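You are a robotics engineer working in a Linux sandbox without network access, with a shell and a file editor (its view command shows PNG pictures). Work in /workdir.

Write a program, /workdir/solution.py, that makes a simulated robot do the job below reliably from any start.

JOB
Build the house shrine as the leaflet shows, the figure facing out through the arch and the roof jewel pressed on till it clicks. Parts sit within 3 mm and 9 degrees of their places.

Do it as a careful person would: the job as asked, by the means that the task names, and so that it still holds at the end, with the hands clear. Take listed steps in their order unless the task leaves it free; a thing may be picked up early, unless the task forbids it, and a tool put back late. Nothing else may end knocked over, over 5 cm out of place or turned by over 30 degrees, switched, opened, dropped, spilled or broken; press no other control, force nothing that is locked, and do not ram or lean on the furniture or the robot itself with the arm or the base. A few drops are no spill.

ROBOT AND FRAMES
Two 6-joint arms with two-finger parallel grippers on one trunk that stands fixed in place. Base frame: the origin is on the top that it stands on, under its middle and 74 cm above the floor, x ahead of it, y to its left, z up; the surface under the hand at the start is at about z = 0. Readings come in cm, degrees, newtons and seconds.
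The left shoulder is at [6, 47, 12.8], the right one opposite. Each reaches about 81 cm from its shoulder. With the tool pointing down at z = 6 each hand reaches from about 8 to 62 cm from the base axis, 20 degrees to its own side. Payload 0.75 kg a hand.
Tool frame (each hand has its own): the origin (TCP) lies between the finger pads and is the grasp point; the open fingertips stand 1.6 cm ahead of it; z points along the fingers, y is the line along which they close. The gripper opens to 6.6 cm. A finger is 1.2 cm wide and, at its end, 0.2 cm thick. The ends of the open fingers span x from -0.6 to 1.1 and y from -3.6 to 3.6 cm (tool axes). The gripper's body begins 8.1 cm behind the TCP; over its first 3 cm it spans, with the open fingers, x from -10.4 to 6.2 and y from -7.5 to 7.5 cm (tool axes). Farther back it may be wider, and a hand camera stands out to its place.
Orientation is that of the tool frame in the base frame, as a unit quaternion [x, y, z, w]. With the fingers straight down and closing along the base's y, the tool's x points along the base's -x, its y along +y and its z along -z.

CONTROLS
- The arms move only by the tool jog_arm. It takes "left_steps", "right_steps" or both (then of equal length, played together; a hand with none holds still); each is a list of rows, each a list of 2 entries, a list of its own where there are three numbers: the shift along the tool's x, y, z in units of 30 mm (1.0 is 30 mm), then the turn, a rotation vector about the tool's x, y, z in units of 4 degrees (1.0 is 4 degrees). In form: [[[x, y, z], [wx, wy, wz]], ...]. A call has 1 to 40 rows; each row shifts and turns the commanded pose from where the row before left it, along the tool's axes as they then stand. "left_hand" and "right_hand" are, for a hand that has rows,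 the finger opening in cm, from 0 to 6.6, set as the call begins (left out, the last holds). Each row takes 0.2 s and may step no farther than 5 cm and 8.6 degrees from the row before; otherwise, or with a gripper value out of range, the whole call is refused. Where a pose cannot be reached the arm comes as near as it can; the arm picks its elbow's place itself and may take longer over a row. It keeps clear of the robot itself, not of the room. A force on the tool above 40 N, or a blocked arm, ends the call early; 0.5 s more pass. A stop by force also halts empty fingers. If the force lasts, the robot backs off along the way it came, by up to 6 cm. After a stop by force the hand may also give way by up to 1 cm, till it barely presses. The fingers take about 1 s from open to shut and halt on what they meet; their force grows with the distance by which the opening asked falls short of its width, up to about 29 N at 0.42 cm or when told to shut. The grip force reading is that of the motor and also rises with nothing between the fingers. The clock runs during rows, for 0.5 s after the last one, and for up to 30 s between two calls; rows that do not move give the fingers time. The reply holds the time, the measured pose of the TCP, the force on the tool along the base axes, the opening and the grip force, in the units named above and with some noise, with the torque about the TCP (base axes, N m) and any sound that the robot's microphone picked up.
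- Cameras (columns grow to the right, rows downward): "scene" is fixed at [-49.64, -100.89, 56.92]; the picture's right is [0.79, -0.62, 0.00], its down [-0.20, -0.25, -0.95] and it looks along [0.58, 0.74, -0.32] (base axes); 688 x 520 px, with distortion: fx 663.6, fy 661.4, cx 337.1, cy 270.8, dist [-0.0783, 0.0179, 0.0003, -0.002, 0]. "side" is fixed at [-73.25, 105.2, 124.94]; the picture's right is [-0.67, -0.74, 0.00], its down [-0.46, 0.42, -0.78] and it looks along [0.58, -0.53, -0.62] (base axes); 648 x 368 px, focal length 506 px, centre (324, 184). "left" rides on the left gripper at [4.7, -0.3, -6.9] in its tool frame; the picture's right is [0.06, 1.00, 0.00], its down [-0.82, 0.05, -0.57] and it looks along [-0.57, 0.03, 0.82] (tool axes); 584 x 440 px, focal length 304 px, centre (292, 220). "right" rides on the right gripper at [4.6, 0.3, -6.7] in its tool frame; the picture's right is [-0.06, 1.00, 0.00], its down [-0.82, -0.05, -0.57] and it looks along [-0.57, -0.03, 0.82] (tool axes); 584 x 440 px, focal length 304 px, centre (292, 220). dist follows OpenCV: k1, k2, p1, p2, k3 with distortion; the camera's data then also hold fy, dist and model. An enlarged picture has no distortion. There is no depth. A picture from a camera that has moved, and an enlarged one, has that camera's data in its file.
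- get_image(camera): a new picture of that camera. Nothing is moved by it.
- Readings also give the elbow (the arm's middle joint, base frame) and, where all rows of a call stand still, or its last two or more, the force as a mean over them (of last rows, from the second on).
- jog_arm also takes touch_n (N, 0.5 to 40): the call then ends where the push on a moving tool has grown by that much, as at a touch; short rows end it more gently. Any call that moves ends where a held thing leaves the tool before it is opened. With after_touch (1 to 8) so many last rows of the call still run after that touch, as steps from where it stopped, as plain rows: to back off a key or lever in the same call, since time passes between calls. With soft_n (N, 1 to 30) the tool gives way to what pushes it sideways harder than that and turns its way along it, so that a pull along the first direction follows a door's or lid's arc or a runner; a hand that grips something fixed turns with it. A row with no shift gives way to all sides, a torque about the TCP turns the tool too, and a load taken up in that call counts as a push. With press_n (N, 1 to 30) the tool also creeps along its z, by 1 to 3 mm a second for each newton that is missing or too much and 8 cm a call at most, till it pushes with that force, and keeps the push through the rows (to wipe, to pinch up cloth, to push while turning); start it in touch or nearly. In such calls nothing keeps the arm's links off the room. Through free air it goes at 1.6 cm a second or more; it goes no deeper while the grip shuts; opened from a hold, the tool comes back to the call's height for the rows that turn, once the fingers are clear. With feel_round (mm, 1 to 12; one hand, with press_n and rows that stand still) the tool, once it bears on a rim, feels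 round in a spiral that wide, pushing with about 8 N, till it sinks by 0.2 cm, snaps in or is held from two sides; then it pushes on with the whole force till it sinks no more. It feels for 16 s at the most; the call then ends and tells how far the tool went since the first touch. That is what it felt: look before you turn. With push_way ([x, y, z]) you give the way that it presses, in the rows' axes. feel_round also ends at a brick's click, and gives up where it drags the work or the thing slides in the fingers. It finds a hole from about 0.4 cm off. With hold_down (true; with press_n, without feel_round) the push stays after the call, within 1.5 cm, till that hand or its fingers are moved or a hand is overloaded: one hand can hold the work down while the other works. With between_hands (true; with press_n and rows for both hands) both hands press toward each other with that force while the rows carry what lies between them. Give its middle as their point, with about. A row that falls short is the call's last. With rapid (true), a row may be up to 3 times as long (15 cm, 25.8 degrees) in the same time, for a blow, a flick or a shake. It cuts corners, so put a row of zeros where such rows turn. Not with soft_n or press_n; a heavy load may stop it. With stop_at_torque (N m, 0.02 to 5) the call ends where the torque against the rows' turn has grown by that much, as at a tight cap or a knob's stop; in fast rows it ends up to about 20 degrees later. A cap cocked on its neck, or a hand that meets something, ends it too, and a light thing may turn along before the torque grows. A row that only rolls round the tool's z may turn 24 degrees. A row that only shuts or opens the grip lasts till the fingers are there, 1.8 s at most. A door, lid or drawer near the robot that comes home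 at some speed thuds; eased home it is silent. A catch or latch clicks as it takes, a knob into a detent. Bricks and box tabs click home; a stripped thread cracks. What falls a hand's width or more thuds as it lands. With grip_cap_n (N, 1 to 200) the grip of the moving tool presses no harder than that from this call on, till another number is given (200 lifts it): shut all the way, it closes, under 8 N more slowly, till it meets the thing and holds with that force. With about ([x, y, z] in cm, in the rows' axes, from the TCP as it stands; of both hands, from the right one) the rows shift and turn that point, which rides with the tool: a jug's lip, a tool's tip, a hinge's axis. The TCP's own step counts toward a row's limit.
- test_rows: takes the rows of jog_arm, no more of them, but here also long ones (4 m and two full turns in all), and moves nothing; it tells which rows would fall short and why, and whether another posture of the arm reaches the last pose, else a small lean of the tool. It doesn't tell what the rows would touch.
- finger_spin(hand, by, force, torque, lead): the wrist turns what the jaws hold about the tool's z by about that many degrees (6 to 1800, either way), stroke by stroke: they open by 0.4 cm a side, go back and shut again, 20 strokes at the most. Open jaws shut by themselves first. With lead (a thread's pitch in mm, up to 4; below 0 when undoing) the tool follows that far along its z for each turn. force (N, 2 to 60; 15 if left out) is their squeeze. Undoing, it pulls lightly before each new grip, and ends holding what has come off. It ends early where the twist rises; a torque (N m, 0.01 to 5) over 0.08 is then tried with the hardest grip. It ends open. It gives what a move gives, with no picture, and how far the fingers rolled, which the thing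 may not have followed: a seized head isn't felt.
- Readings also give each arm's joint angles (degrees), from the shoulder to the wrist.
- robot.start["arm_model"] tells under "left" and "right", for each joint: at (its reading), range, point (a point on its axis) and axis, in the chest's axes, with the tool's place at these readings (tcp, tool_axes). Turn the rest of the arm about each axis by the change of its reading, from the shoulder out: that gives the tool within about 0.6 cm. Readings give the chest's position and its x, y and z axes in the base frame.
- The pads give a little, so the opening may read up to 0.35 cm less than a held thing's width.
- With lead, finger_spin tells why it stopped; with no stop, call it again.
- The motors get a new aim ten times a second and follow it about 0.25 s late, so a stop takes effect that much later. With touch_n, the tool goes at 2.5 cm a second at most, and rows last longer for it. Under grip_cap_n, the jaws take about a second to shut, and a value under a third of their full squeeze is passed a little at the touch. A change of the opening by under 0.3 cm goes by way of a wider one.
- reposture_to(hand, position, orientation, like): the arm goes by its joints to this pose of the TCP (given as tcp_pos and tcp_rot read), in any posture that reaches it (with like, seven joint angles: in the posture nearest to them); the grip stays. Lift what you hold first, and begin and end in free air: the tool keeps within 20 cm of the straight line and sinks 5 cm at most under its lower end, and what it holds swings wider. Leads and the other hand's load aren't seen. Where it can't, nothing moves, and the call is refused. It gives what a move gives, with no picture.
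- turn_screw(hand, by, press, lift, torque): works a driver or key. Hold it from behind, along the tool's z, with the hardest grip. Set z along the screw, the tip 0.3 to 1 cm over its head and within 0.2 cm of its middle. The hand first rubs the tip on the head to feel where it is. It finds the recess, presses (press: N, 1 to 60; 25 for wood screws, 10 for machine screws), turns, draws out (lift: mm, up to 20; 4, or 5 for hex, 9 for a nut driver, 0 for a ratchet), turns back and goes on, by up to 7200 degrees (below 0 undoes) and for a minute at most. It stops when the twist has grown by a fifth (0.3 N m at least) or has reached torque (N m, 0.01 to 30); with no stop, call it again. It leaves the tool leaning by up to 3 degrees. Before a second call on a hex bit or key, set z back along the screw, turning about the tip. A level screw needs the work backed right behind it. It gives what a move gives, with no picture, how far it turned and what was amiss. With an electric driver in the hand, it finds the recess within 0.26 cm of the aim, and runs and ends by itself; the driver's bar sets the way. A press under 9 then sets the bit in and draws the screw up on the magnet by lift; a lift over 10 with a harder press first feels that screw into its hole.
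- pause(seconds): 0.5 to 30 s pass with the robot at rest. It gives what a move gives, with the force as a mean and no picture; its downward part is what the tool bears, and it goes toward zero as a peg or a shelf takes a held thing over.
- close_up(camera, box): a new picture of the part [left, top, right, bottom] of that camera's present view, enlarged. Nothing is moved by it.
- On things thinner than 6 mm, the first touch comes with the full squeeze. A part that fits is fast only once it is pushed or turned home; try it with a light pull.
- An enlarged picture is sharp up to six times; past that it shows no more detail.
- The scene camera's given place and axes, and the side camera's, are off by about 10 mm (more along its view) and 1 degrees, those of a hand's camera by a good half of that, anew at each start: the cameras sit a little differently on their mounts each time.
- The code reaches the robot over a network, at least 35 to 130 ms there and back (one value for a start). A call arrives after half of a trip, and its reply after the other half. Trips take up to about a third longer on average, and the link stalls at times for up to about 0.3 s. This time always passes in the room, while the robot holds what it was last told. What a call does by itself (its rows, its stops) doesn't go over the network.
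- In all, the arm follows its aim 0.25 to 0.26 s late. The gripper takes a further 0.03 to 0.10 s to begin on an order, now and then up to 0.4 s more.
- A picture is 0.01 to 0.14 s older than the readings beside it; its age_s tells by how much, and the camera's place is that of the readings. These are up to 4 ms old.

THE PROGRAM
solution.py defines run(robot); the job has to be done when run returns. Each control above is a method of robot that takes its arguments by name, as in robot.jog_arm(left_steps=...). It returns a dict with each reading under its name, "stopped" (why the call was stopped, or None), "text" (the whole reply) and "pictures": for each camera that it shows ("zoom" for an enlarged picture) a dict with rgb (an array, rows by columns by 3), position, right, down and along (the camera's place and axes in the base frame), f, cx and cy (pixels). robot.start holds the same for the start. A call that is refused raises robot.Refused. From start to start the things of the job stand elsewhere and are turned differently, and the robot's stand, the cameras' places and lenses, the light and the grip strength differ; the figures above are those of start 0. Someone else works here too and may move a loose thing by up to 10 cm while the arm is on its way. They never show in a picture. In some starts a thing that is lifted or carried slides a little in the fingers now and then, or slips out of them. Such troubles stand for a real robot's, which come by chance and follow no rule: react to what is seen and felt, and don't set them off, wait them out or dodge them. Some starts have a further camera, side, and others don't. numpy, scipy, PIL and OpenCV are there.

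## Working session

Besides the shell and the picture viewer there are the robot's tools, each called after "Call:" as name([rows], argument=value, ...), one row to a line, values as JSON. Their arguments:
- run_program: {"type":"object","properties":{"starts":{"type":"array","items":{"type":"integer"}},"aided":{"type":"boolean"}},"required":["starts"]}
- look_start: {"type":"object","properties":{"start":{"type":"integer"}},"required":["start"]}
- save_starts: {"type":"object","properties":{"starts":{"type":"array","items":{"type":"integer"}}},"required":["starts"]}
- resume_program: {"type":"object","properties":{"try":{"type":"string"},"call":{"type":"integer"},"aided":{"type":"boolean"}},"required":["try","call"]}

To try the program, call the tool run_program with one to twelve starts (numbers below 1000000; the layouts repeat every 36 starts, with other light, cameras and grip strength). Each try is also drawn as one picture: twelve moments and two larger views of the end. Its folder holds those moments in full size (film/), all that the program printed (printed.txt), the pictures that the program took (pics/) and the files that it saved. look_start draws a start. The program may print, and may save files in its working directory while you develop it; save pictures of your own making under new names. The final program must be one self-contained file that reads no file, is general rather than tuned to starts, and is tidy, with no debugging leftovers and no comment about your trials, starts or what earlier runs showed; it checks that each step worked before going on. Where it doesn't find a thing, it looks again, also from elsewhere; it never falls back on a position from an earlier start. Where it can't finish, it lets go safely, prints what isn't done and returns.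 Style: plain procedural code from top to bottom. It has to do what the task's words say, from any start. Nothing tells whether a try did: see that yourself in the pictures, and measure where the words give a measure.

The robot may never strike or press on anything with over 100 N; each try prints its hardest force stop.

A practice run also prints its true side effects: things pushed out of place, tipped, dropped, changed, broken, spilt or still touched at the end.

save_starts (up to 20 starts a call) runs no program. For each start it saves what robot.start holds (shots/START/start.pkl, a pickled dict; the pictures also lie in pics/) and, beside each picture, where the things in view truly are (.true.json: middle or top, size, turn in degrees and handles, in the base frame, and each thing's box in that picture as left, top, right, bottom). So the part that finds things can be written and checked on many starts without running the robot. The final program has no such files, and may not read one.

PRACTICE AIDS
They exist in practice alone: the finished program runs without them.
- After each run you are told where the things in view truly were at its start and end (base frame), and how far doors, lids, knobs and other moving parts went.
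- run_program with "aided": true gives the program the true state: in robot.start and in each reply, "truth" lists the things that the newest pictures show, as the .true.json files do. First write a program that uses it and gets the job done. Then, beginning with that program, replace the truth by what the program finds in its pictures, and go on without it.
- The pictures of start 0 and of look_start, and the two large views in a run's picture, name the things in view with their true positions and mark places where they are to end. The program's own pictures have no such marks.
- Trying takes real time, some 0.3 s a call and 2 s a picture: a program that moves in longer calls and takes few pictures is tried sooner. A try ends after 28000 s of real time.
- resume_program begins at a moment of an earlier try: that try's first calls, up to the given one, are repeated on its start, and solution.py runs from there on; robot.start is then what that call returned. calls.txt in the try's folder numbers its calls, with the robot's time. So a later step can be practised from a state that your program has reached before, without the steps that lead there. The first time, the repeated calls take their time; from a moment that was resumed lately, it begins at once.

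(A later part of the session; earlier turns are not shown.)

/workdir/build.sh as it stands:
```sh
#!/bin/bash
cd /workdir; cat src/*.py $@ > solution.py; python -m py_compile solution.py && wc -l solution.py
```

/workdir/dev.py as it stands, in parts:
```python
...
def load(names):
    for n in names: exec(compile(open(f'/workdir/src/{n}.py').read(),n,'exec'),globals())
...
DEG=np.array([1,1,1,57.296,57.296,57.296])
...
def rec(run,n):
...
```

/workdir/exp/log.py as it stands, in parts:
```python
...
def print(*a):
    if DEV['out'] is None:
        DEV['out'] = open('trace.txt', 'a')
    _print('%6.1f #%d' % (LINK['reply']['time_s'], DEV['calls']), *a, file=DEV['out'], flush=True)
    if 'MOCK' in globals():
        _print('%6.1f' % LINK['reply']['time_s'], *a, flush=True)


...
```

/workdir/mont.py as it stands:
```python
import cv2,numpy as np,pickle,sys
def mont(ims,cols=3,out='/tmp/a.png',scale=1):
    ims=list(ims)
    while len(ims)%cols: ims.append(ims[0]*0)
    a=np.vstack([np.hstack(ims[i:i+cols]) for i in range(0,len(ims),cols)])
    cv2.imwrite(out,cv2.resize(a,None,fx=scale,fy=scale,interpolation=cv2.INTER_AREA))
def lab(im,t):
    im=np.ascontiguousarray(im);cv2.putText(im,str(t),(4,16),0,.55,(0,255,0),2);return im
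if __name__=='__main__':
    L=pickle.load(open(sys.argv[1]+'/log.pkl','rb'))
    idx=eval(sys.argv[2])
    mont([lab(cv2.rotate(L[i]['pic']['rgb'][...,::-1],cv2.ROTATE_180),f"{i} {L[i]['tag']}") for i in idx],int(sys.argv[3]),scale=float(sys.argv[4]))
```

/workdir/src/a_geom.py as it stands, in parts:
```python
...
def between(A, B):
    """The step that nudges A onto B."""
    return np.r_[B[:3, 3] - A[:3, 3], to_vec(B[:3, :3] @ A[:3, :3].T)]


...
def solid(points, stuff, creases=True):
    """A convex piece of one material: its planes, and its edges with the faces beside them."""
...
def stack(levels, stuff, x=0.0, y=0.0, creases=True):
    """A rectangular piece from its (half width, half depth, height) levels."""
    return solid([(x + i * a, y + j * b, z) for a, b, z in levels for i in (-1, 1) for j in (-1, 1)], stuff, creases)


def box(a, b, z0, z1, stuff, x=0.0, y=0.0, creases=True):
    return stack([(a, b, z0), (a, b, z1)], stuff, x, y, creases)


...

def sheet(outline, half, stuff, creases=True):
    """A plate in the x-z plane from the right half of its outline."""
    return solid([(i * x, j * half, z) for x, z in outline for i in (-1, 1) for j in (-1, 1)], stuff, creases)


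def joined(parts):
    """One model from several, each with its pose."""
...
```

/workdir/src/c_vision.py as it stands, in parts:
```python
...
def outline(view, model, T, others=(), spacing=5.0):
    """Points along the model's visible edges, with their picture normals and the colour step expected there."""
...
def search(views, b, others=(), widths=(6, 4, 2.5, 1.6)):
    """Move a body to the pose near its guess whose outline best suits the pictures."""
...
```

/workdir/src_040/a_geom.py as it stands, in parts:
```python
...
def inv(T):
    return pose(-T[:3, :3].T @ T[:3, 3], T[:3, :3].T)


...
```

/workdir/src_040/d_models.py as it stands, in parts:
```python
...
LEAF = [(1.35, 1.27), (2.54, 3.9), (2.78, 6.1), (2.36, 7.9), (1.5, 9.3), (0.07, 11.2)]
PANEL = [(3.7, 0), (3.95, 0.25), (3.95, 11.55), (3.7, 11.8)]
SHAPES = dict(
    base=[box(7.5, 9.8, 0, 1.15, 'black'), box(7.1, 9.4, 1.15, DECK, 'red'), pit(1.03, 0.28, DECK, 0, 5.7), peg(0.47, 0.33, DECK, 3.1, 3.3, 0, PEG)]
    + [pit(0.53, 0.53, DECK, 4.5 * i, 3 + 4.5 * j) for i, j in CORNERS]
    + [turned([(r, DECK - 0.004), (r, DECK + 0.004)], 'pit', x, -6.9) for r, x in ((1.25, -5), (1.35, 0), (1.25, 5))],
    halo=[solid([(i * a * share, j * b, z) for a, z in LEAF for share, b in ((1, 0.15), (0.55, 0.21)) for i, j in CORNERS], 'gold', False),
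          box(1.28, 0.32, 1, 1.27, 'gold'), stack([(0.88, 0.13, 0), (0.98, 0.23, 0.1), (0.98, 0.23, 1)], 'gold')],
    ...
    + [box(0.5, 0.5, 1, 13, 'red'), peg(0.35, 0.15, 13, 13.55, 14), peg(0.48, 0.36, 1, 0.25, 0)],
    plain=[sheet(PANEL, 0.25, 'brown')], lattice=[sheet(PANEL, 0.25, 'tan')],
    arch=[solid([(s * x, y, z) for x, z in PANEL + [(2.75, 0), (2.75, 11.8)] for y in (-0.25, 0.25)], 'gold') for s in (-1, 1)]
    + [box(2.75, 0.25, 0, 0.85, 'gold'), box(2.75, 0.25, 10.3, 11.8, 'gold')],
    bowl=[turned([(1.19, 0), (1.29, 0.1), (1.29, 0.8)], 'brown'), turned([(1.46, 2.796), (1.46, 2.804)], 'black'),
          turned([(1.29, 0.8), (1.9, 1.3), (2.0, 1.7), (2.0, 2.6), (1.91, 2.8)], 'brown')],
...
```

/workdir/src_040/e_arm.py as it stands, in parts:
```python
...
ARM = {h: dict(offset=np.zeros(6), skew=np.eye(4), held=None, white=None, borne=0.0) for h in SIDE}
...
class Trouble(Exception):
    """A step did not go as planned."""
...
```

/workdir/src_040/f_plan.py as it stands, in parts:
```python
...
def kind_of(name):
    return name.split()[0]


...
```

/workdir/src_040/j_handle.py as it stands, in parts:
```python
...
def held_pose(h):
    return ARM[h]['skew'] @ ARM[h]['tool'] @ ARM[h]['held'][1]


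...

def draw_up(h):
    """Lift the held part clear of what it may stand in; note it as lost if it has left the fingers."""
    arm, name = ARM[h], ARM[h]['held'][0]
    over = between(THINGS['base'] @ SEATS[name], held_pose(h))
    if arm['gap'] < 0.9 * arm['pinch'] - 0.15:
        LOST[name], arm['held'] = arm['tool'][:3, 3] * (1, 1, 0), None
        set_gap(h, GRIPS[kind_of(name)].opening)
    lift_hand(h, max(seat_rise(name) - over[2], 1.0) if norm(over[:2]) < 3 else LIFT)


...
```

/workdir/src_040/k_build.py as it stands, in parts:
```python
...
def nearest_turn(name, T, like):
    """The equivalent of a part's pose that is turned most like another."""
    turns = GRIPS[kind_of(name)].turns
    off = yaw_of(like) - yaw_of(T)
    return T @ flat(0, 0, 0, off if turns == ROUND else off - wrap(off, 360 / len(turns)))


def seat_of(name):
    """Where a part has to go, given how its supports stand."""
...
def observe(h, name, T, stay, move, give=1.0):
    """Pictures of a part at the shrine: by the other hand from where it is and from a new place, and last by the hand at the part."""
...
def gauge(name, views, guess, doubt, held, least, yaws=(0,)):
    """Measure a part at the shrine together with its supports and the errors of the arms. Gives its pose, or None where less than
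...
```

```bash
cd /workdir && cp -r src src_041a && cat > t.py <<'E'
from dev import *
import sys
PROF=[(3.85,.15,0),(3.95,.25,.13),(3.95,.25,11.5),(3.74,.13,11.8)]
NEW=dict(plain=[stack(PROF,'brown')],lattice=[stack(PROF,'tan')],
  arch=[solid([(s*x,j*b,z) for a,b,z in PROF for x in (a,2.75) for j in (-1,1)],'gold') for s in (-1,1)]
  +[stack([(2.75,b,z) for _,b,z in levels],'gold') for levels in (PROF[:2]+[(0,.25,.85)],[(0,.25,10.3)]+PROF[2:])])
OLD={k:SHAPES[k] for k in NEW}
out=[]
for run in sys.argv[2:]:
    for f in sorted(glob.glob(f'runs/{run}/rec/*gauge_*.pkl')):
        if not re.search('plain|lattice|arch',f): continue
        n=int(os.path.basename(f)[:3]);res=[]
        for S in (OLD,NEW):
            SHAPES.update(S);R=rec(run,n);name=R['name'];h=R['views'][-1]['arm']
            sh=[]
            of=fit
            def fit(views,bodies,*a,**k):
                r=of(views,bodies,*a,**k);sh.append(bodies[0]['share'] if bodies[0]['model'] is SHAPES[kind_of(name)] else sh[-1] if sh else 0);return r
            T=gauge(name,R['views'],R['guess'],R['doubt'],R['held'],0.1,R['yaws']);fit=of
            if T is None: res=None;break
            seat=nearest_turn(name,seat_of(name),T);o=between(np.eye(4),inv(seat)@T)*DEG
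            ins=inv(ARM[h]['skew']@ARM[h]['tool'])@T
            res.append((sh[-1],o,ins))
        if res: out.append((run,n,name,R['held'],len(R['views']),res))
pickle.dump(out,open(sys.argv[1],'wb'))
E
(OMP_NUM_THREADS=1 python t.py /tmp/p1.pkl 040_start6032 040_start6047 040_start6043 040_start6025 039_start6030 & OMP_NUM_THREADS=1 python t.py /tmp/p2.pkl 038_start5049 040_start6040 040_start6044 040_start6046 039_start6012; wait) ; cat > t2.py <<'E'
from dev import *
out=sum([pickle.load(open(f,'rb')) for f in ('/tmp/p1.pkl','/tmp/p2.pkl')],[])
for kind in ('plain','lattice','arch'):
    L=[o for o in out if kind_of(o[2])==kind]
    print(kind,len(L),'share',[np.mean([o[5][m][0] for o in L]).round(3) for m in (0,1)])
    for m in (0,1):
        print('  seated z',np.array([o[5][m][1][2] for o in L if not o[3]]))
    d=np.array([o[5][1][1]-o[5][0][1] for o in L if o[3] and o[5][0][1][2]>11]);print('  new-old mean',d.mean(0),'sd',d.std(0))
    for m in (0,1):
        d=np.array([between(a[5][m][2],b[5][m][2])*DEG for a,b in zip(L,L[1:]) if a[0]==b[0] and b[1]==a[1]+1 and a[3] and b[3] and b[5][m][1][2]>12.5])
        print('  jumps',len(d),np.median(abs(d),0),np.percentile(abs(d),90,axis=0))
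E
python t2.py
```

```text
Traceback (most recent call last):
  File "/workdir/t.py", line 23, in <module>
    res.append((sh[-1],o,ins))
                ~~^^^^
IndexError: list index out of range
Traceback (most recent call last):
  File "/workdir/t.py", line 23, in <module>
    res.append((sh[-1],o,ins))
                ~~^^^^
IndexError: list index out of range
Traceback (most recent call last):
  File "/workdir/t2.py", line 2, in <module>
    out=sum([pickle.load(open(f,'rb')) for f in ('/tmp/p1.pkl','/tmp/p2.pkl')],[])
                         ~~~~^^^^^^^^
FileNotFoundError: [Errno 2] No such file or directory: '/tmp/p1.pkl'
```

```bash
cd /workdir && sed -i 's/^import sys$/import sys,dev/; s/of=fit$/of=dev.fit/; s/^            T=gauge(name,R\[.views.\],R\[.guess.\],R\[.doubt.\],R\[.held.\],0.1,R\[.yaws.\]);fit=of/            dev.fit=fit;T=gauge(name,R["views"],R["guess"],R["doubt"],R["held"],0.1,R["yaws"]);dev.fit=of/' t.py && (OMP_NUM_THREADS=1 python t.py /tmp/p1.pkl 040_start6032 040_start6047 040_start6043 040_start6025 039_start6030 & OMP_NUM_THREADS=1 python t.py /tmp/p2.pkl 038_start5049 040_start6040 040_start6044 040_start6046 039_start6012; wait) ; python t2.py
```

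```text
plain 155 share [np.float64(0.769), np.float64(0.835)]
  seated z [-0.14 -0.04 -0.07 -0.29 -0.19 -0.17  0.03  0.02 -0.06 -0.01]
  seated z [-0.04  0.07  0.05 -0.01  0.    0.03 -0.19  0.   -0.05  0.2 ]
  new-old mean [-0.    0.04  0.05  0.21 -0.04 -0.05] sd [0.08 0.07 0.09 0.36 0.38 0.38]
  jumps 52 [0.06 0.04 0.04 0.2  0.27 0.07] [0.28 0.11 0.14 0.51 1.1  0.3 ]
  jumps 52 [0.06 0.03 0.08 0.13 0.24 0.09] [0.2  0.11 0.15 0.58 0.8  0.29]
lattice 166 share [np.float64(0.774), np.float64(0.836)]
  seated z [-0.09 -0.09  0.11 -0.14 -0.02  0.08 -0.1  -0.11  0.08  0.   -0.09 -0.07 -0.1  -0.07 -0.02 -0.07 -0.08 -0.13 -0.05  0.1 ]
  seated z [ 0.02  0.03 -0.01 -0.01  0.01 -0.    0.01  0.01  0.01  0.01  0.03  0.07  0.    0.02 -0.   -0.02 -0.    0.   -0.01  0.01]
  new-old mean [ 0.    0.01  0.01 -0.03 -0.06 -0.  ] sd [0.06 0.04 0.09 0.19 0.28 0.24]
  jumps 24 [0.07 0.01 0.04 0.1  0.3  0.05] [0.23 0.03 0.11 0.25 0.96 0.17]
  jumps 24 [0.05 0.02 0.07 0.1  0.23 0.07] [0.15 0.03 0.13 0.19 0.51 0.18]
arch 78 share [np.float64(0.698), np.float64(0.81)]
  seated z [ 0.02 -0.03 -0.06 -0.04 -0.03 -0.07 -0.12 -0.06 -0.13 -0.07]
  seated z [0.03 0.01 0.   0.01 0.01 0.01 0.01 0.01 0.02 0.01]
  new-old mean [ 0.01  0.01  0.03  0.09 -0.11 -0.06] sd [0.06 0.02 0.08 0.12 0.25 0.15]
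  jumps 10 [0.04 0.01 0.08 0.04 0.21 0.04] [0.13 0.02 0.09 0.1  0.66 0.11]
  jumps 10 [0.04 0.01 0.05 0.02 0.18 0.02] [0.07 0.02 0.08 0.06 0.32 0.06]
```

```bash
cd /workdir && python - <<'E'
def sub(f,a,b):
    s=open(f).read();assert s.count(a)==1,(f,a,s.count(a));open(f,'w').write(s.replace(a,b))
sub('src/d_models.py',"PANEL = [(3.7, 0), (3.95, 0.25), (3.95, 11.55), (3.7, 11.8)]","PANEL = [(3.85, 0.15, 0), (3.95, 0.25, 0.13), (3.95, 0.25, 11.5), (3.74, 0.13, 11.8)]")
sub('src/d_models.py',"""    plain=[sheet(PANEL, 0.25, 'brown')], lattice=[sheet(PANEL, 0.25, 'tan')],
    arch=[solid([(s * x, y, z) for x, z in PANEL + [(2.75, 0), (2.75, 11.8)] for y in (-0.25, 0.25)], 'gold') for s in (-1, 1)]
    + [box(2.75, 0.25, 0, 0.85, 'gold'), box(2.75, 0.25, 10.3, 11.8, 'gold')],
""","""    plain=[stack(PANEL, 'brown')], lattice=[stack(PANEL, 'tan')],
    arch=[solid([(s * x, y, z) for a, b, z in PANEL for x in (a, 2.75) for y in (-b, b)], 'gold') for s in (-1, 1)]
    + [stack([(2.75, b, z) for _, b, z in levels], 'gold') for levels in (PANEL[:2] + [(0, 0.25, 0.85)], [(0, 0.25, 10.3)] + PANEL[2:])],
""")
sub('src/a_geom.py','''def sheet(outline, half, stuff, creases=True):
    """A plate in the x-z plane from the right half of its outline."""
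    return solid([(i * x, j * half, z) for x, z in outline for i in (-1, 1) for j in (-1, 1)], stuff, creases)


''','')
sub('src/j_handle.py','''def draw_up(h):''','''def slipped(h):
    """Whether the fingers have shut farther than the held part would let them."""
    return ARM[h]['gap'] < 0.9 * ARM[h]['pinch'] - 0.15


def draw_up(h):''')
sub('src/j_handle.py',"    if arm['gap'] < 0.9 * arm['pinch'] - 0.15:","    if slipped(h):")
sub('src/k_build.py',"""    arm, name = ARM[h], ARM[h]['held'][0]
    views = observe(h, name, held_pose(h), stay, move, give)
""","""    arm, name = ARM[h], ARM[h]['held'][0]
    views = observe(h, name, held_pose(h), stay, move, give)
    if slipped(h):
        raise Trouble('the %s has slipped from the fingers' % name)
""")
E
grep -n "sheet" src/*.py; cat exp/log.py | head -150 | grep -n "line_up\|measure_held\|def w\|wrap" | head -20
```

```text
72:def wrapped(name):
85:@wrapped('gauge')
110:@wrapped('examine')
128:@wrapped('peaks')
136:@wrapped('sight')
```

```bash
cd /workdir && cat > t2.py <<'E'
import pickle,glob,collections,numpy as np
m=collections.defaultdict(list)
for f in sorted(glob.glob('runs/03[89]_*/rec/*gauge*')+glob.glob('runs/040_*/rec/*gauge*')):
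    R=pickle.load(open(f,'rb'));S=pickle.loads(R['state'])
    for h,a in S['ARM'].items():
        if a['held']: m[a['held'][0].split()[0]].append((round(a['gap']-(.9*a['pinch']-.15),2),round(a['gap']-a['pinch'],2),f[5:26]))
for k,v in m.items(): print(k,len(v),sorted(v)[:2],sorted(v)[len(v)//2][0])
E
python t2.py; ./build.sh exp/log.py; OMP_NUM_THREADS=1 FAST=1 timeout 200 python plan.py 20 2>&1 | tail -3; cp -r src src_041; du -sh runs; df -h /workdir | tail -1
```

```text
halo 70 [(0.12, -0.07, '040_start6032/rec/018'), (0.15, -0.04, '040_start6032/rec/016')] 0.19
lotus 98 [(0.52, -0.06, '039_start6020/rec/023'), (0.52, -0.06, '039_start6020/rec/024')] 0.58
figure 69 [(0.39, -0.05, '040_start6044/rec/029'), (0.4, -0.02, '040_start6025/rec/030')] 0.44
post 302 [(-0.8, -1.12, '040_start6047/rec/050'), (-0.8, -1.12, '040_start6047/rec/051')] 0.32
plain 241 [(0.14, -0.05, '039_start6016/rec/057'), (0.14, -0.05, '039_start6016/rec/058')] 0.19
lattice 330 [(0.15, -0.04, '038_start5046/rec/080'), (0.15, -0.04, '038_start5046/rec/081')] 0.19
arch 158 [(0.14, -0.05, '040_start6044/rec/079'), (0.14, -0.05, '040_start6044/rec/080')] 0.19
bowl 69 [(0.47, -0.07, '039_start6028/rec/086'), (0.47, -0.07, '039_start6028/rec/087')] 0.54
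candlestick 132 [(0.22, -0.01, '039_start6030/rec/107'), (0.22, -0.01, '039_start6030/rec/108')] 0.24
lid 66 [(0.24, -0.02, '040_start6044/rec/104'), (0.25, -0.01, '038_start5055/rec/105')] 0.26
ceiling 66 [(0.44, 0.0, '038_start5041/rec/140'), (0.44, 0.0, '038_start5041/rec/141')] 0.44
roof 69 [(0.48, -0.01, '039_start6030/rec/132'), (0.48, 0.0, '038_start5041/rec/145')] 0.48
jewel 47 [(0.35, -0.01, '039_start6030/rec/135'), (0.35, -0.01, '039_start6030/rec/136')] 0.36
2543 solution.py
20 t 1031 cpu 19  | site [20. -3.] 24
5.1G	runs
/dev/vda        252G  6.9G   75G   9% /
```

Call:
run_program(starts=[7049,7040,7029,7022,7025,7027,7030,7034])

```text
start 7049: the program ran to its end; ended at 2155 s after 1314 calls; force stops 0; side effects: none; picture: runs/041_start7049/film.png
truly, at the start (base frame, cm): shrine base middle [17.9, 4.3, 1.7], turned 8.0 degrees; lotus seat middle [43.3, 0.2, 1.3], turned 63.0 degrees; robed figure middle [30.6, 6.8, 3.7], turned -122.0 degrees; leaf halo middle [38.4, -28.1, 6.6], turned 34.0 degrees; lattice panel middle [28.5, -13.3, 6.5], turned 34.0 degrees; arch panel middle [31.0, -17.0, 6.5], turned 34.0 degrees; lattice panel middle [33.4, -20.7, 6.5], turned 34.0 degrees; plain panel middle [35.9, -24.3, 6.5], turned 34.0 degrees; grooved post middle [20.6, 37.0, 8.0], turned -93.0 degrees; grooved post middle [20.4, 32.0, 8.0], turned -93.0 degrees; grooved post middle [20.2, 27.0, 8.0], turned -93.0 degrees; grooved post middle [19.9, 22.0, 8.0], turned -93.0 degrees; ceiling board middle [38.6, 26.0, 1.2], turned 89.0 degrees; shrine roof middle [44.9, 45.6, 3.0], turned 81.0 degrees; candlestick middle [19.0, -39.5, 3.2], turned 88.0 degrees; candlestick middle [20.1, -15.7, 3.2], turned -122.0 degrees
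truly, at the end (base frame, cm): shrine base middle [20.0, -1.2, 1.7], turned 31.0 degrees; lotus seat middle [18.6, 1.1, 3.7], turned 121.0 degrees; robed figure middle [18.6, 1.0, 7.8], turned 31.0 degrees; leaf halo middle [17.1, 3.7, 7.0], turned -150.0 degrees; lattice panel middle [22.5, 3.6, 8.3], turned 122.0 degrees; arch panel middle [20.9, -2.6, 8.3], turned -151.0 degrees; lattice panel middle [14.7, -1.0, 8.3], turned 121.0 degrees; plain panel middle [16.2, 5.3, 8.3], turned 31.0 degrees; grooved post middle [12.3, 2.9, 8.4], turned 31.0 degrees; grooved post middle [20.1, 7.5, 8.4], turned 31.0 degrees; grooved post middle [16.9, -4.8, 8.4], turned 121.0 degrees; grooved post middle [24.9, -0.3, 8.4], turned -59.0 degrees; ceiling board middle [18.5, 1.1, 16.6], turned -147.0 degrees; shrine roof middle [18.6, 1.2, 19.4], turned 33.0 degrees; candlestick middle [27.8, -4.6, 5.0], turned 43.0 degrees; candlestick middle [19.2, -9.7, 5.0], turned -77.0 degrees
built 18 True ? ha. lo. fi. po. po. po. po!. pl. la. la. ar. bo. ca. ca. li. cexxx.Cxxx. roxxxx. je~. cpu 285 MB 497

start 7040: the program ran to its end; ended at 1669 s after 1031 calls; force stops 0; side effects: none; picture: runs/041_start7040/film.png
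truly, at the start (base frame, cm): shrine base middle [14.2, 1.9, 1.7], turned 178.0 degrees; lotus seat middle [35.8, 15.8, 1.3], turned -10.0 degrees; robed figure middle [44.0, 16.0, 3.7], turned -177.0 degrees; leaf halo middle [30.4, -33.6, 6.6], turned -9.0 degrees; lattice panel middle [33.1, -16.1, 6.5], turned -9.0 degrees; arch panel middle [32.4, -20.4, 6.5], turned -9.0 degrees; lattice panel middle [31.7, -24.8, 6.5], turned -9.0 degrees; plain panel middle [31.1, -29.1, 6.5], turned -9.0 degrees; grooved post middle [13.9, 33.4, 8.0], turned -53.0 degrees; grooved post middle [16.9, 29.4, 8.0], turned -53.0 degrees; grooved post middle [19.9, 25.3, 8.0], turned -53.0 degrees; grooved post middle [22.9, 21.3, 8.0], turned -53.0 degrees; ceiling board middle [37.4, 30.3, 1.2], turned -7.0 degrees; shrine roof middle [33.0, 50.3, 3.0], turned -15.0 degrees; candlestick middle [10.1, -20.4, 3.2], turned 93.0 degrees; censer middle [40.5, -8.7, 1.4], turned -82.0 degrees
truly, at the end (base frame, cm): shrine base middle [18.3, -4.6, 1.7], turned 178.0 degrees; lotus seat middle [18.2, -7.3, 3.7], turned -92.0 degrees; robed figure middle [18.2, -7.4, 7.8], turned 178.0 degrees; leaf halo middle [18.1, -10.3, 7.0], turned 178.0 degrees; lattice panel middle [13.7, -7.5, 8.3], turned -92.0 degrees; arch panel middle [18.4, -3.0, 8.3], turned 178.0 degrees; lattice panel middle [22.7, -7.8, 8.3], turned -92.0 degrees; plain panel middle [18.1, -12.1, 8.3], turned 178.0 degrees; grooved post middle [22.5, -12.3, 8.4], turned -92.0 degrees; grooved post middle [13.5, -12.0, 8.4], turned -92.0 degrees; grooved post middle [22.9, -3.3, 8.4], turned -92.0 degrees; grooved post middle [13.8, -2.9, 8.4], turned -91.0 degrees; ceiling board middle [18.2, -7.6, 15.6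], turned 178.0 degrees; shrine roof middle [18.1, -7.6, 18.4], turned -2.0 degrees; candlestick middle [13.6, 2.5, 5.0], turned -46.0 degrees; candlestick middle [23.5, 2.2, 5.0], turned -174.0 degrees
built 18 True  hax. lo. fi. po. po. po. po. pl. la. la. ar. bo. cax. ca. li. ce. ro. je~. cpu 207 MB 450

start 7029: the program ran to its end; ended at 1761 s after 1076 calls; force stops 0; side effects: none; picture: runs/041_start7029/film.png
truly, at the start (base frame, cm): shrine base middle [40.4, -0.7, 1.7], turned -78.0 degrees; lotus seat middle [23.5, -15.1, 1.3], turned -108.0 degrees; robed figure middle [25.6, -7.7, 3.7], turned -91.0 degrees; leaf halo middle [39.8, -39.8, 6.6], turned 0.0 degrees; lattice panel middle [39.8, -22.0, 6.5], turned 0.0 degrees; arch panel middle [39.8, -26.4, 6.5], turned 0.0 degrees; lattice panel middle [39.8, -30.8, 6.5], turned 0.0 degrees; plain panel middle [39.8, -35.3, 6.5], turned 0.0 degrees; grooved post middle [27.2, 32.0, 8.0], turned -74.0 degrees; grooved post middle [28.6, 27.2, 8.0], turned -74.0 degrees; grooved post middle [30.0, 22.4, 8.0], turned -74.0 degrees; grooved post middle [31.3, 17.6, 8.0], turned -74.0 degrees; ceiling board middle [43.3, 19.0, 1.2], turned -87.0 degrees; shrine roof middle [58.9, 40.9, 3.0], turned 80.0 degrees; candlestick middle [9.3, -21.2, 3.2], turned 38.0 degrees; candlestick middle [50.8, -44.2, 3.2], turned -128.0 degrees
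truly, at the end (base frame, cm): shrine base middle [23.0, -2.5, 1.7], turned -77.0 degrees; robed figure middle [25.7, -1.9, 7.8], turned -77.0 degrees; leaf halo middle [28.6, -1.2, 7.0], turned -77.0 degrees; lattice panel middle [26.9, -6.2, 8.3], turned -167.0 degrees; arch panel middle [21.6, -2.8, 8.3], turned -77.0 degrees; lattice panel middle [25.0, 2.6, 8.3], turned 13.0 degrees; plain panel middle [30.3, -0.9, 8.3], turned 103.0 degrees; grooved post middle [29.3, 3.5, 8.4], turned 103.0 degrees; grooved post middle [31.3, -5.3, 8.4], turned -81.0 degrees; grooved post middle [20.6, 1.5, 8.4], turned -77.0 degrees; grooved post middle [22.5, -7.2, 8.4], turned -78.0 degrees; ceiling board middle [25.9, -1.9, 15.6], turned 13.0 degrees; shrine roof middle [26.0, -2.0, 18.4], turned 13.0 degrees; candlestick middle [17.4, -8.9, 5.0], turned -26.0 degrees; candlestick middle [15.2, 0.8, 5.0], turned -115.0 degrees; censer middle [16.3, -4.0, 3.2], turned 34.0 degrees
built 18 True  ha. lo. fi. po. po. po. po. plfx. la. la. ar. bo. ca. ca. li. ce. ro. je~. cpu 221 MB 468

start 7022: the program ran to its end; ended at 1402 s after 825 calls; force stops 0; side effects: none; picture: runs/041_start7022/film.png
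truly, at the start (base frame, cm): shrine base middle [36.1, 2.6, 1.7], turned -85.0 degrees; lotus seat middle [20.5, -34.9, 1.3], turned 40.0 degrees; robed figure middle [15.1, -2.4, 3.7], turned -69.0 degrees; leaf halo middle [30.5, -38.0, 6.6], turned -1.0 degrees; lattice panel middle [30.9, -20.2, 6.5], turned -1.0 degrees; arch panel middle [30.8, -24.6, 6.5], turned -1.0 degrees; lattice panel middle [30.7, -29.0, 6.5], turned -1.0 degrees; plain panel middle [30.6, -33.4, 6.5], turned -1.0 degrees; grooved post middle [26.6, 32.5, 8.0], turned -79.0 degrees; grooved post middle [27.6, 27.6, 8.0], turned -79.0 degrees; grooved post middle [28.5, 22.7, 8.0], turned -79.0 degrees; grooved post middle [29.5, 17.8, 8.0], turned -79.0 degrees; ceiling board middle [43.9, 22.2, 1.2], turned -81.0 degrees; shrine roof middle [49.1, 41.4, 3.0], turned -165.0 degrees; candlestick middle [31.8, -48.9, 3.2], turned -7.0 degrees; candlestick middle [50.6, -6.9, 3.2], turned 44.0 degrees
truly, at the end (base frame, cm): shrine base middle [23.1, 1.2, 1.7], turned -74.0 degrees; lotus seat middle [25.7, 1.9, 3.7], turned 107.0 degrees; robed figure middle [25.7, 1.9, 7.8], turned -73.0 degrees; leaf halo middle [28.5, 2.8, 7.0], turned 106.0 degrees; lattice panel middle [27.2, -2.3, 8.3], turned -163.0 degrees; arch panel middle [42.1, -31.5, 0.3], turned -88.0 degrees; lattice panel middle [24.8, 6.3, 8.3], turned -164.0 degrees; plain panel middle [30.3, 3.4, 8.3], turned 106.0 degrees; grooved post middle [29.0, 7.6, 8.4], turned -74.0 degrees; grooved post middle [31.5, -1.0, 8.4], turned 106.0 degrees; grooved post middle [20.4, 5.1, 8.4], turned -74.0 degrees; grooved post middle [22.9, -3.6, 8.4], turned -74.0 degrees; ceiling board middle [43.9, 22.2, 1.2], turned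 -81.0 degrees; shrine roof middle [49.1, 41.4, 3.0], turned -165.0 degrees; candlestick middle [31.8, -48.9, 3.2], turned -7.0 degrees; candlestick middle [50.6, -6.9, 3.2], turned 44.0 degrees
built 10 False  ha. lo. fi. po. po. po. po. pl. la. la. ar! cpu 211 MB 449

start 7025: the program ran to its end; ended at 1660 s after 1039 calls; force stops 0; side effects: none; picture: runs/041_start7025/film.png
truly, at the start (base frame, cm): shrine base middle [40.2, -1.3, 1.7], turned 90.0 degrees; lotus seat middle [22.9, -24.2, 1.3], turned 25.0 degrees; robed figure middle [44.4, -17.0, 3.7], turned 91.0 degrees; leaf halo middle [38.2, -43.0, 6.6], turned 2.0 degrees; lattice panel middle [37.4, -25.3, 6.5], turned 2.0 degrees; arch panel middle [37.6, -29.6, 6.5], turned 2.0 degrees; lattice panel middle [37.8, -34.0, 6.5], turned 2.0 degrees; plain panel middle [38.0, -38.4, 6.5], turned 2.0 degrees; grooved post middle [19.9, 33.0, 8.0], turned -56.0 degrees; grooved post middle [22.7, 28.9, 8.0], turned -56.0 degrees; grooved post middle [25.5, 24.7, 8.0], turned -56.0 degrees; grooved post middle [28.3, 20.6, 8.0], turned -56.0 degrees; ceiling board middle [42.6, 17.7, 1.2], turned -84.0 degrees; shrine roof middle [46.6, 42.0, 3.0], turned 79.0 degrees; candlestick middle [36.2, -15.5, 3.2], turned -149.0 degrees; candlestick middle [26.8, 9.5, 3.2], turned 71.0 degrees
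truly, at the end (base frame, cm): shrine base middle [24.3, -5.2, 1.7], turned 101.0 degrees; robed figure middle [21.6, -5.7, 7.8], turned 102.0 degrees; leaf halo middle [18.7, -6.3, 7.0], turned 101.0 degrees; lattice panel middle [20.5, -1.3, 8.3], turned 11.0 degrees; arch panel middle [25.8, -4.9, 8.3], turned -79.0 degrees; lattice panel middle [22.2, -10.2, 8.3], turned 11.0 degrees; plain panel middle [17.0, -6.6, 8.3], turned 101.0 degrees; grooved post middle [24.9, -0.5, 8.4], turned -79.0 degrees; grooved post middle [26.6, -9.3, 8.4], turned -79.0 degrees; grooved post middle [16.1, -2.2, 8.4], turned -79.0 degrees; grooved post middle [17.8, -11.0, 8.4], turned -79.0 degrees; ceiling board middle [21.3, -5.8, 15.6], turned 101.0 degrees; shrine roof middle [21.3, -5.7, 18.4], turned 101.0 degrees; candlestick middle [32.1, -8.7, 5.0], turned -18.0 degrees; candlestick middle [30.1, 1.0, 5.0], turned -24.0 degrees; censer middle [31.1, -3.8, 3.2], turned 77.0 degrees
built 18 True  ha. lo. fi. po. po. po. po. pl. la. la. ar. bo. ca. ca. li. ce. ro. je~. cpu 203 MB 451

start 7027: the program ran to its end; ended at 446 s after 244 calls; force stops 0; side effects: none; picture: runs/041_start7027/film.png
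truly, at the start (base frame, cm): shrine base middle [34.2, -1.3, 1.7], turned -95.0 degrees; lotus seat middle [48.8, -39.4, 1.3], turned -5.0 degrees; robed figure middle [50.4, -12.4, 3.7], turned 46.0 degrees; leaf halo middle [38.5, -39.9, 6.6], turned 3.0 degrees; lattice panel middle [37.6, -22.2, 6.5], turned 3.0 degrees; arch panel middle [37.8, -26.6, 6.5], turned 3.0 degrees; lattice panel middle [38.0, -31.0, 6.5], turned 3.0 degrees; plain panel middle [38.3, -35.4, 6.5], turned 3.0 degrees; grooved post middle [20.9, 35.3, 8.0], turned -90.0 degrees; grooved post middle [20.9, 30.3, 8.0], turned -90.0 degrees; grooved post middle [21.0, 25.3, 8.0], turned -90.0 degrees; grooved post middle [21.0, 20.3, 8.0], turned -90.0 degrees; ceiling board middle [40.9, 16.1, 1.2], turned 176.0 degrees; shrine roof middle [51.5, 40.7, 3.0], turned -66.0 degrees; candlestick middle [54.8, -31.6, 3.2], turned 110.0 degrees; candlestick middle [25.8, -17.3, 3.2], turned 128.0 degrees
truly, at the end (base frame, cm): shrine base middle [22.8, -4.7, 1.7], turned -73.0 degrees; lotus seat middle [48.8, -39.4, 1.3], turned -5.0 degrees; robed figure middle [50.4, -12.4, 3.7], turned 46.0 degrees; leaf halo middle [25.0, 5.9, 1.3], turned 99.0 degrees; lattice panel middle [37.6, -22.3, 6.5], turned 2.0 degrees; arch panel middle [37.7, -26.5, 6.5], turned 2.0 degrees; lattice panel middle [37.9, -31.0, 6.5], turned 2.0 degrees; plain panel middle [38.1, -35.4, 6.5], turned 2.0 degrees; grooved post middle [20.9, 35.3, 8.0], turned -90.0 degrees; grooved post middle [20.9, 30.3, 8.0], turned -90.0 degrees; grooved post middle [21.0, 25.3, 8.0], turned -90.0 degrees; grooved post middle [21.0, 20.3, 8.0], turned -90.0 degrees; ceiling board middle [40.9, 16.1, 1.2], turned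 176.0 degrees; shrine roof middle [51.5, 40.7, 3.0], turned -66.0 degrees; candlestick middle [54.8, -31.6, 3.2], turned 110.0 degrees; candlestick middle [25.8, -17.3, 3.2], turned 128.0 degrees
built 0 False  ha! cpu 85 MB 452

start 7030: the program ran to its end; ended at 1799 s after 1094 calls; force stops 0; side effects: none; picture: runs/041_start7030/film.png
truly, at the start (base frame, cm): shrine base middle [41.6, 1.3, 1.7], turned 84.0 degrees; lotus seat middle [25.2, 1.7, 1.3], turned -122.0 degrees; robed figure middle [33.6, -11.1, 3.7], turned -49.0 degrees; leaf halo middle [35.6, -34.6, 6.6], turned -4.0 degrees; lattice panel middle [36.9, -16.9, 6.5], turned -4.0 degrees; arch panel middle [36.6, -21.3, 6.5], turned -4.0 degrees; lattice panel middle [36.3, -25.7, 6.5], turned -4.0 degrees; plain panel middle [35.9, -30.1, 6.5], turned -4.0 degrees; grooved post middle [17.9, 42.0, 8.0], turned -51.0 degrees; grooved post middle [21.1, 38.1, 8.0], turned -51.0 degrees; grooved post middle [24.2, 34.2, 8.0], turned -51.0 degrees; grooved post middle [27.3, 30.3, 8.0], turned -51.0 degrees; ceiling board middle [42.3, 22.1, 1.2], turned -61.0 degrees; shrine roof middle [45.2, 48.6, 3.0], turned -60.0 degrees; candlestick middle [13.4, -21.3, 3.2], turned -34.0 degrees; candlestick middle [22.5, -35.4, 3.2], turned 121.0 degrees
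truly, at the end (base frame, cm): shrine base middle [22.6, -4.7, 1.7], turned 108.0 degrees; lotus seat middle [20.0, -5.5, 3.7], turned 108.0 degrees; robed figure middle [20.0, -5.5, 7.8], turned 108.0 degrees; lattice panel middle [18.4, -1.3, 8.3], turned -162.0 degrees; arch panel middle [24.0, -4.2, 8.3], turned -72.0 degrees; lattice panel middle [21.1, -9.8, 8.3], turned -163.0 degrees; plain panel middle [15.4, -7.0, 8.3], turned -73.0 degrees; grooved post middle [16.8, -11.2, 8.4], turned -71.0 degrees; grooved post middle [14.1, -2.6, 8.4], turned -72.0 degrees; grooved post middle [25.4, -8.5, 8.4], turned -72.0 degrees; grooved post middle [22.7, 0.1, 8.4], turned 108.0 degrees; ceiling board middle [19.8, -5.6, 15.6], turned 18.0 degrees; shrine roof middle [19.9, -5.6, 18.4], turned 108.0 degrees; candlestick middle [30.6, -7.4, 5.0], turned 89.0 degrees; candlestick middle [27.7, 2.2, 5.0], turned -27.0 degrees; censer middle [29.1, -2.5, 3.2], turned 50.0 degrees
built 18 True  ha. lo. fi. po. pox. po. po. pl. la. la. ar. bo. ca. ca. li. ce. ro. je~. cpu 210 MB 451

start 7034: the program ran to its end; ended at 1852 s after 1134 calls; force stops 0; side effects: none; picture: runs/041_start7034/film.png
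truly, at the start (base frame, cm): shrine base middle [40.7, 0.4, 1.7], turned -88.0 degrees; lotus seat middle [18.5, -33.8, 1.3], turned 150.0 degrees; robed figure middle [14.8, 3.9, 3.7], turned -63.0 degrees; leaf halo middle [38.8, -35.6, 6.6], turned 3.0 degrees; lattice panel middle [38.0, -17.9, 6.5], turned 3.0 degrees; arch panel middle [38.2, -22.3, 6.5], turned 3.0 degrees; lattice panel middle [38.4, -26.7, 6.5], turned 3.0 degrees; plain panel middle [38.6, -31.1, 6.5], turned 3.0 degrees; grooved post middle [18.9, 30.8, 8.0], turned -60.0 degrees; grooved post middle [21.4, 26.5, 8.0], turned -60.0 degrees; grooved post middle [23.9, 22.2, 8.0], turned -60.0 degrees; grooved post middle [26.5, 17.9, 8.0], turned -60.0 degrees; ceiling board middle [43.0, 18.7, 1.2], turned -107.0 degrees; shrine roof middle [41.1, 38.2, 3.0], turned -96.0 degrees; candlestick middle [25.0, 1.5, 3.2], turned -32.0 degrees; candlestick middle [20.3, -4.9, 3.2], turned 170.0 degrees
truly, at the end (base frame, cm): shrine base middle [24.7, -5.0, 1.7], turned -65.0 degrees; robed figure middle [27.2, -3.8, 7.8], turned -65.0 degrees; leaf halo middle [29.9, -2.6, 7.0], turned -65.0 degrees; lattice panel middle [29.4, -7.8, 8.3], turned -155.0 degrees; arch panel middle [23.4, -5.6, 8.3], turned -65.0 degrees; lattice panel middle [25.6, 0.4, 8.3], turned 25.0 degrees; plain panel middle [31.5, -1.9, 8.3], turned 115.0 degrees; grooved post middle [29.7, 2.2, 8.4], turned -65.0 degrees; grooved post middle [33.5, -6.0, 8.4], turned -65.0 degrees; grooved post middle [21.5, -1.6, 8.4], turned -65.0 degrees; grooved post middle [25.3, -9.7, 8.4], turned -65.0 degrees; ceiling board middle [27.5, -3.8, 15.6], turned 115.0 degrees; shrine roof middle [27.6, -3.8, 18.4], turned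 115.0 degrees; candlestick middle [16.4, -3.3, 5.0], turned 105.0 degrees; candlestick middle [20.6, -12.4, 5.0], turned 166.0 degrees; censer middle [18.5, -7.9, 3.2], turned 92.0 degrees
built 18 True  ha. lo. fi. po. po. po. po. pl. la. la. ar. bo. ca. ca. li. ce. roxxx. je~. cpu 225 MB 476
```

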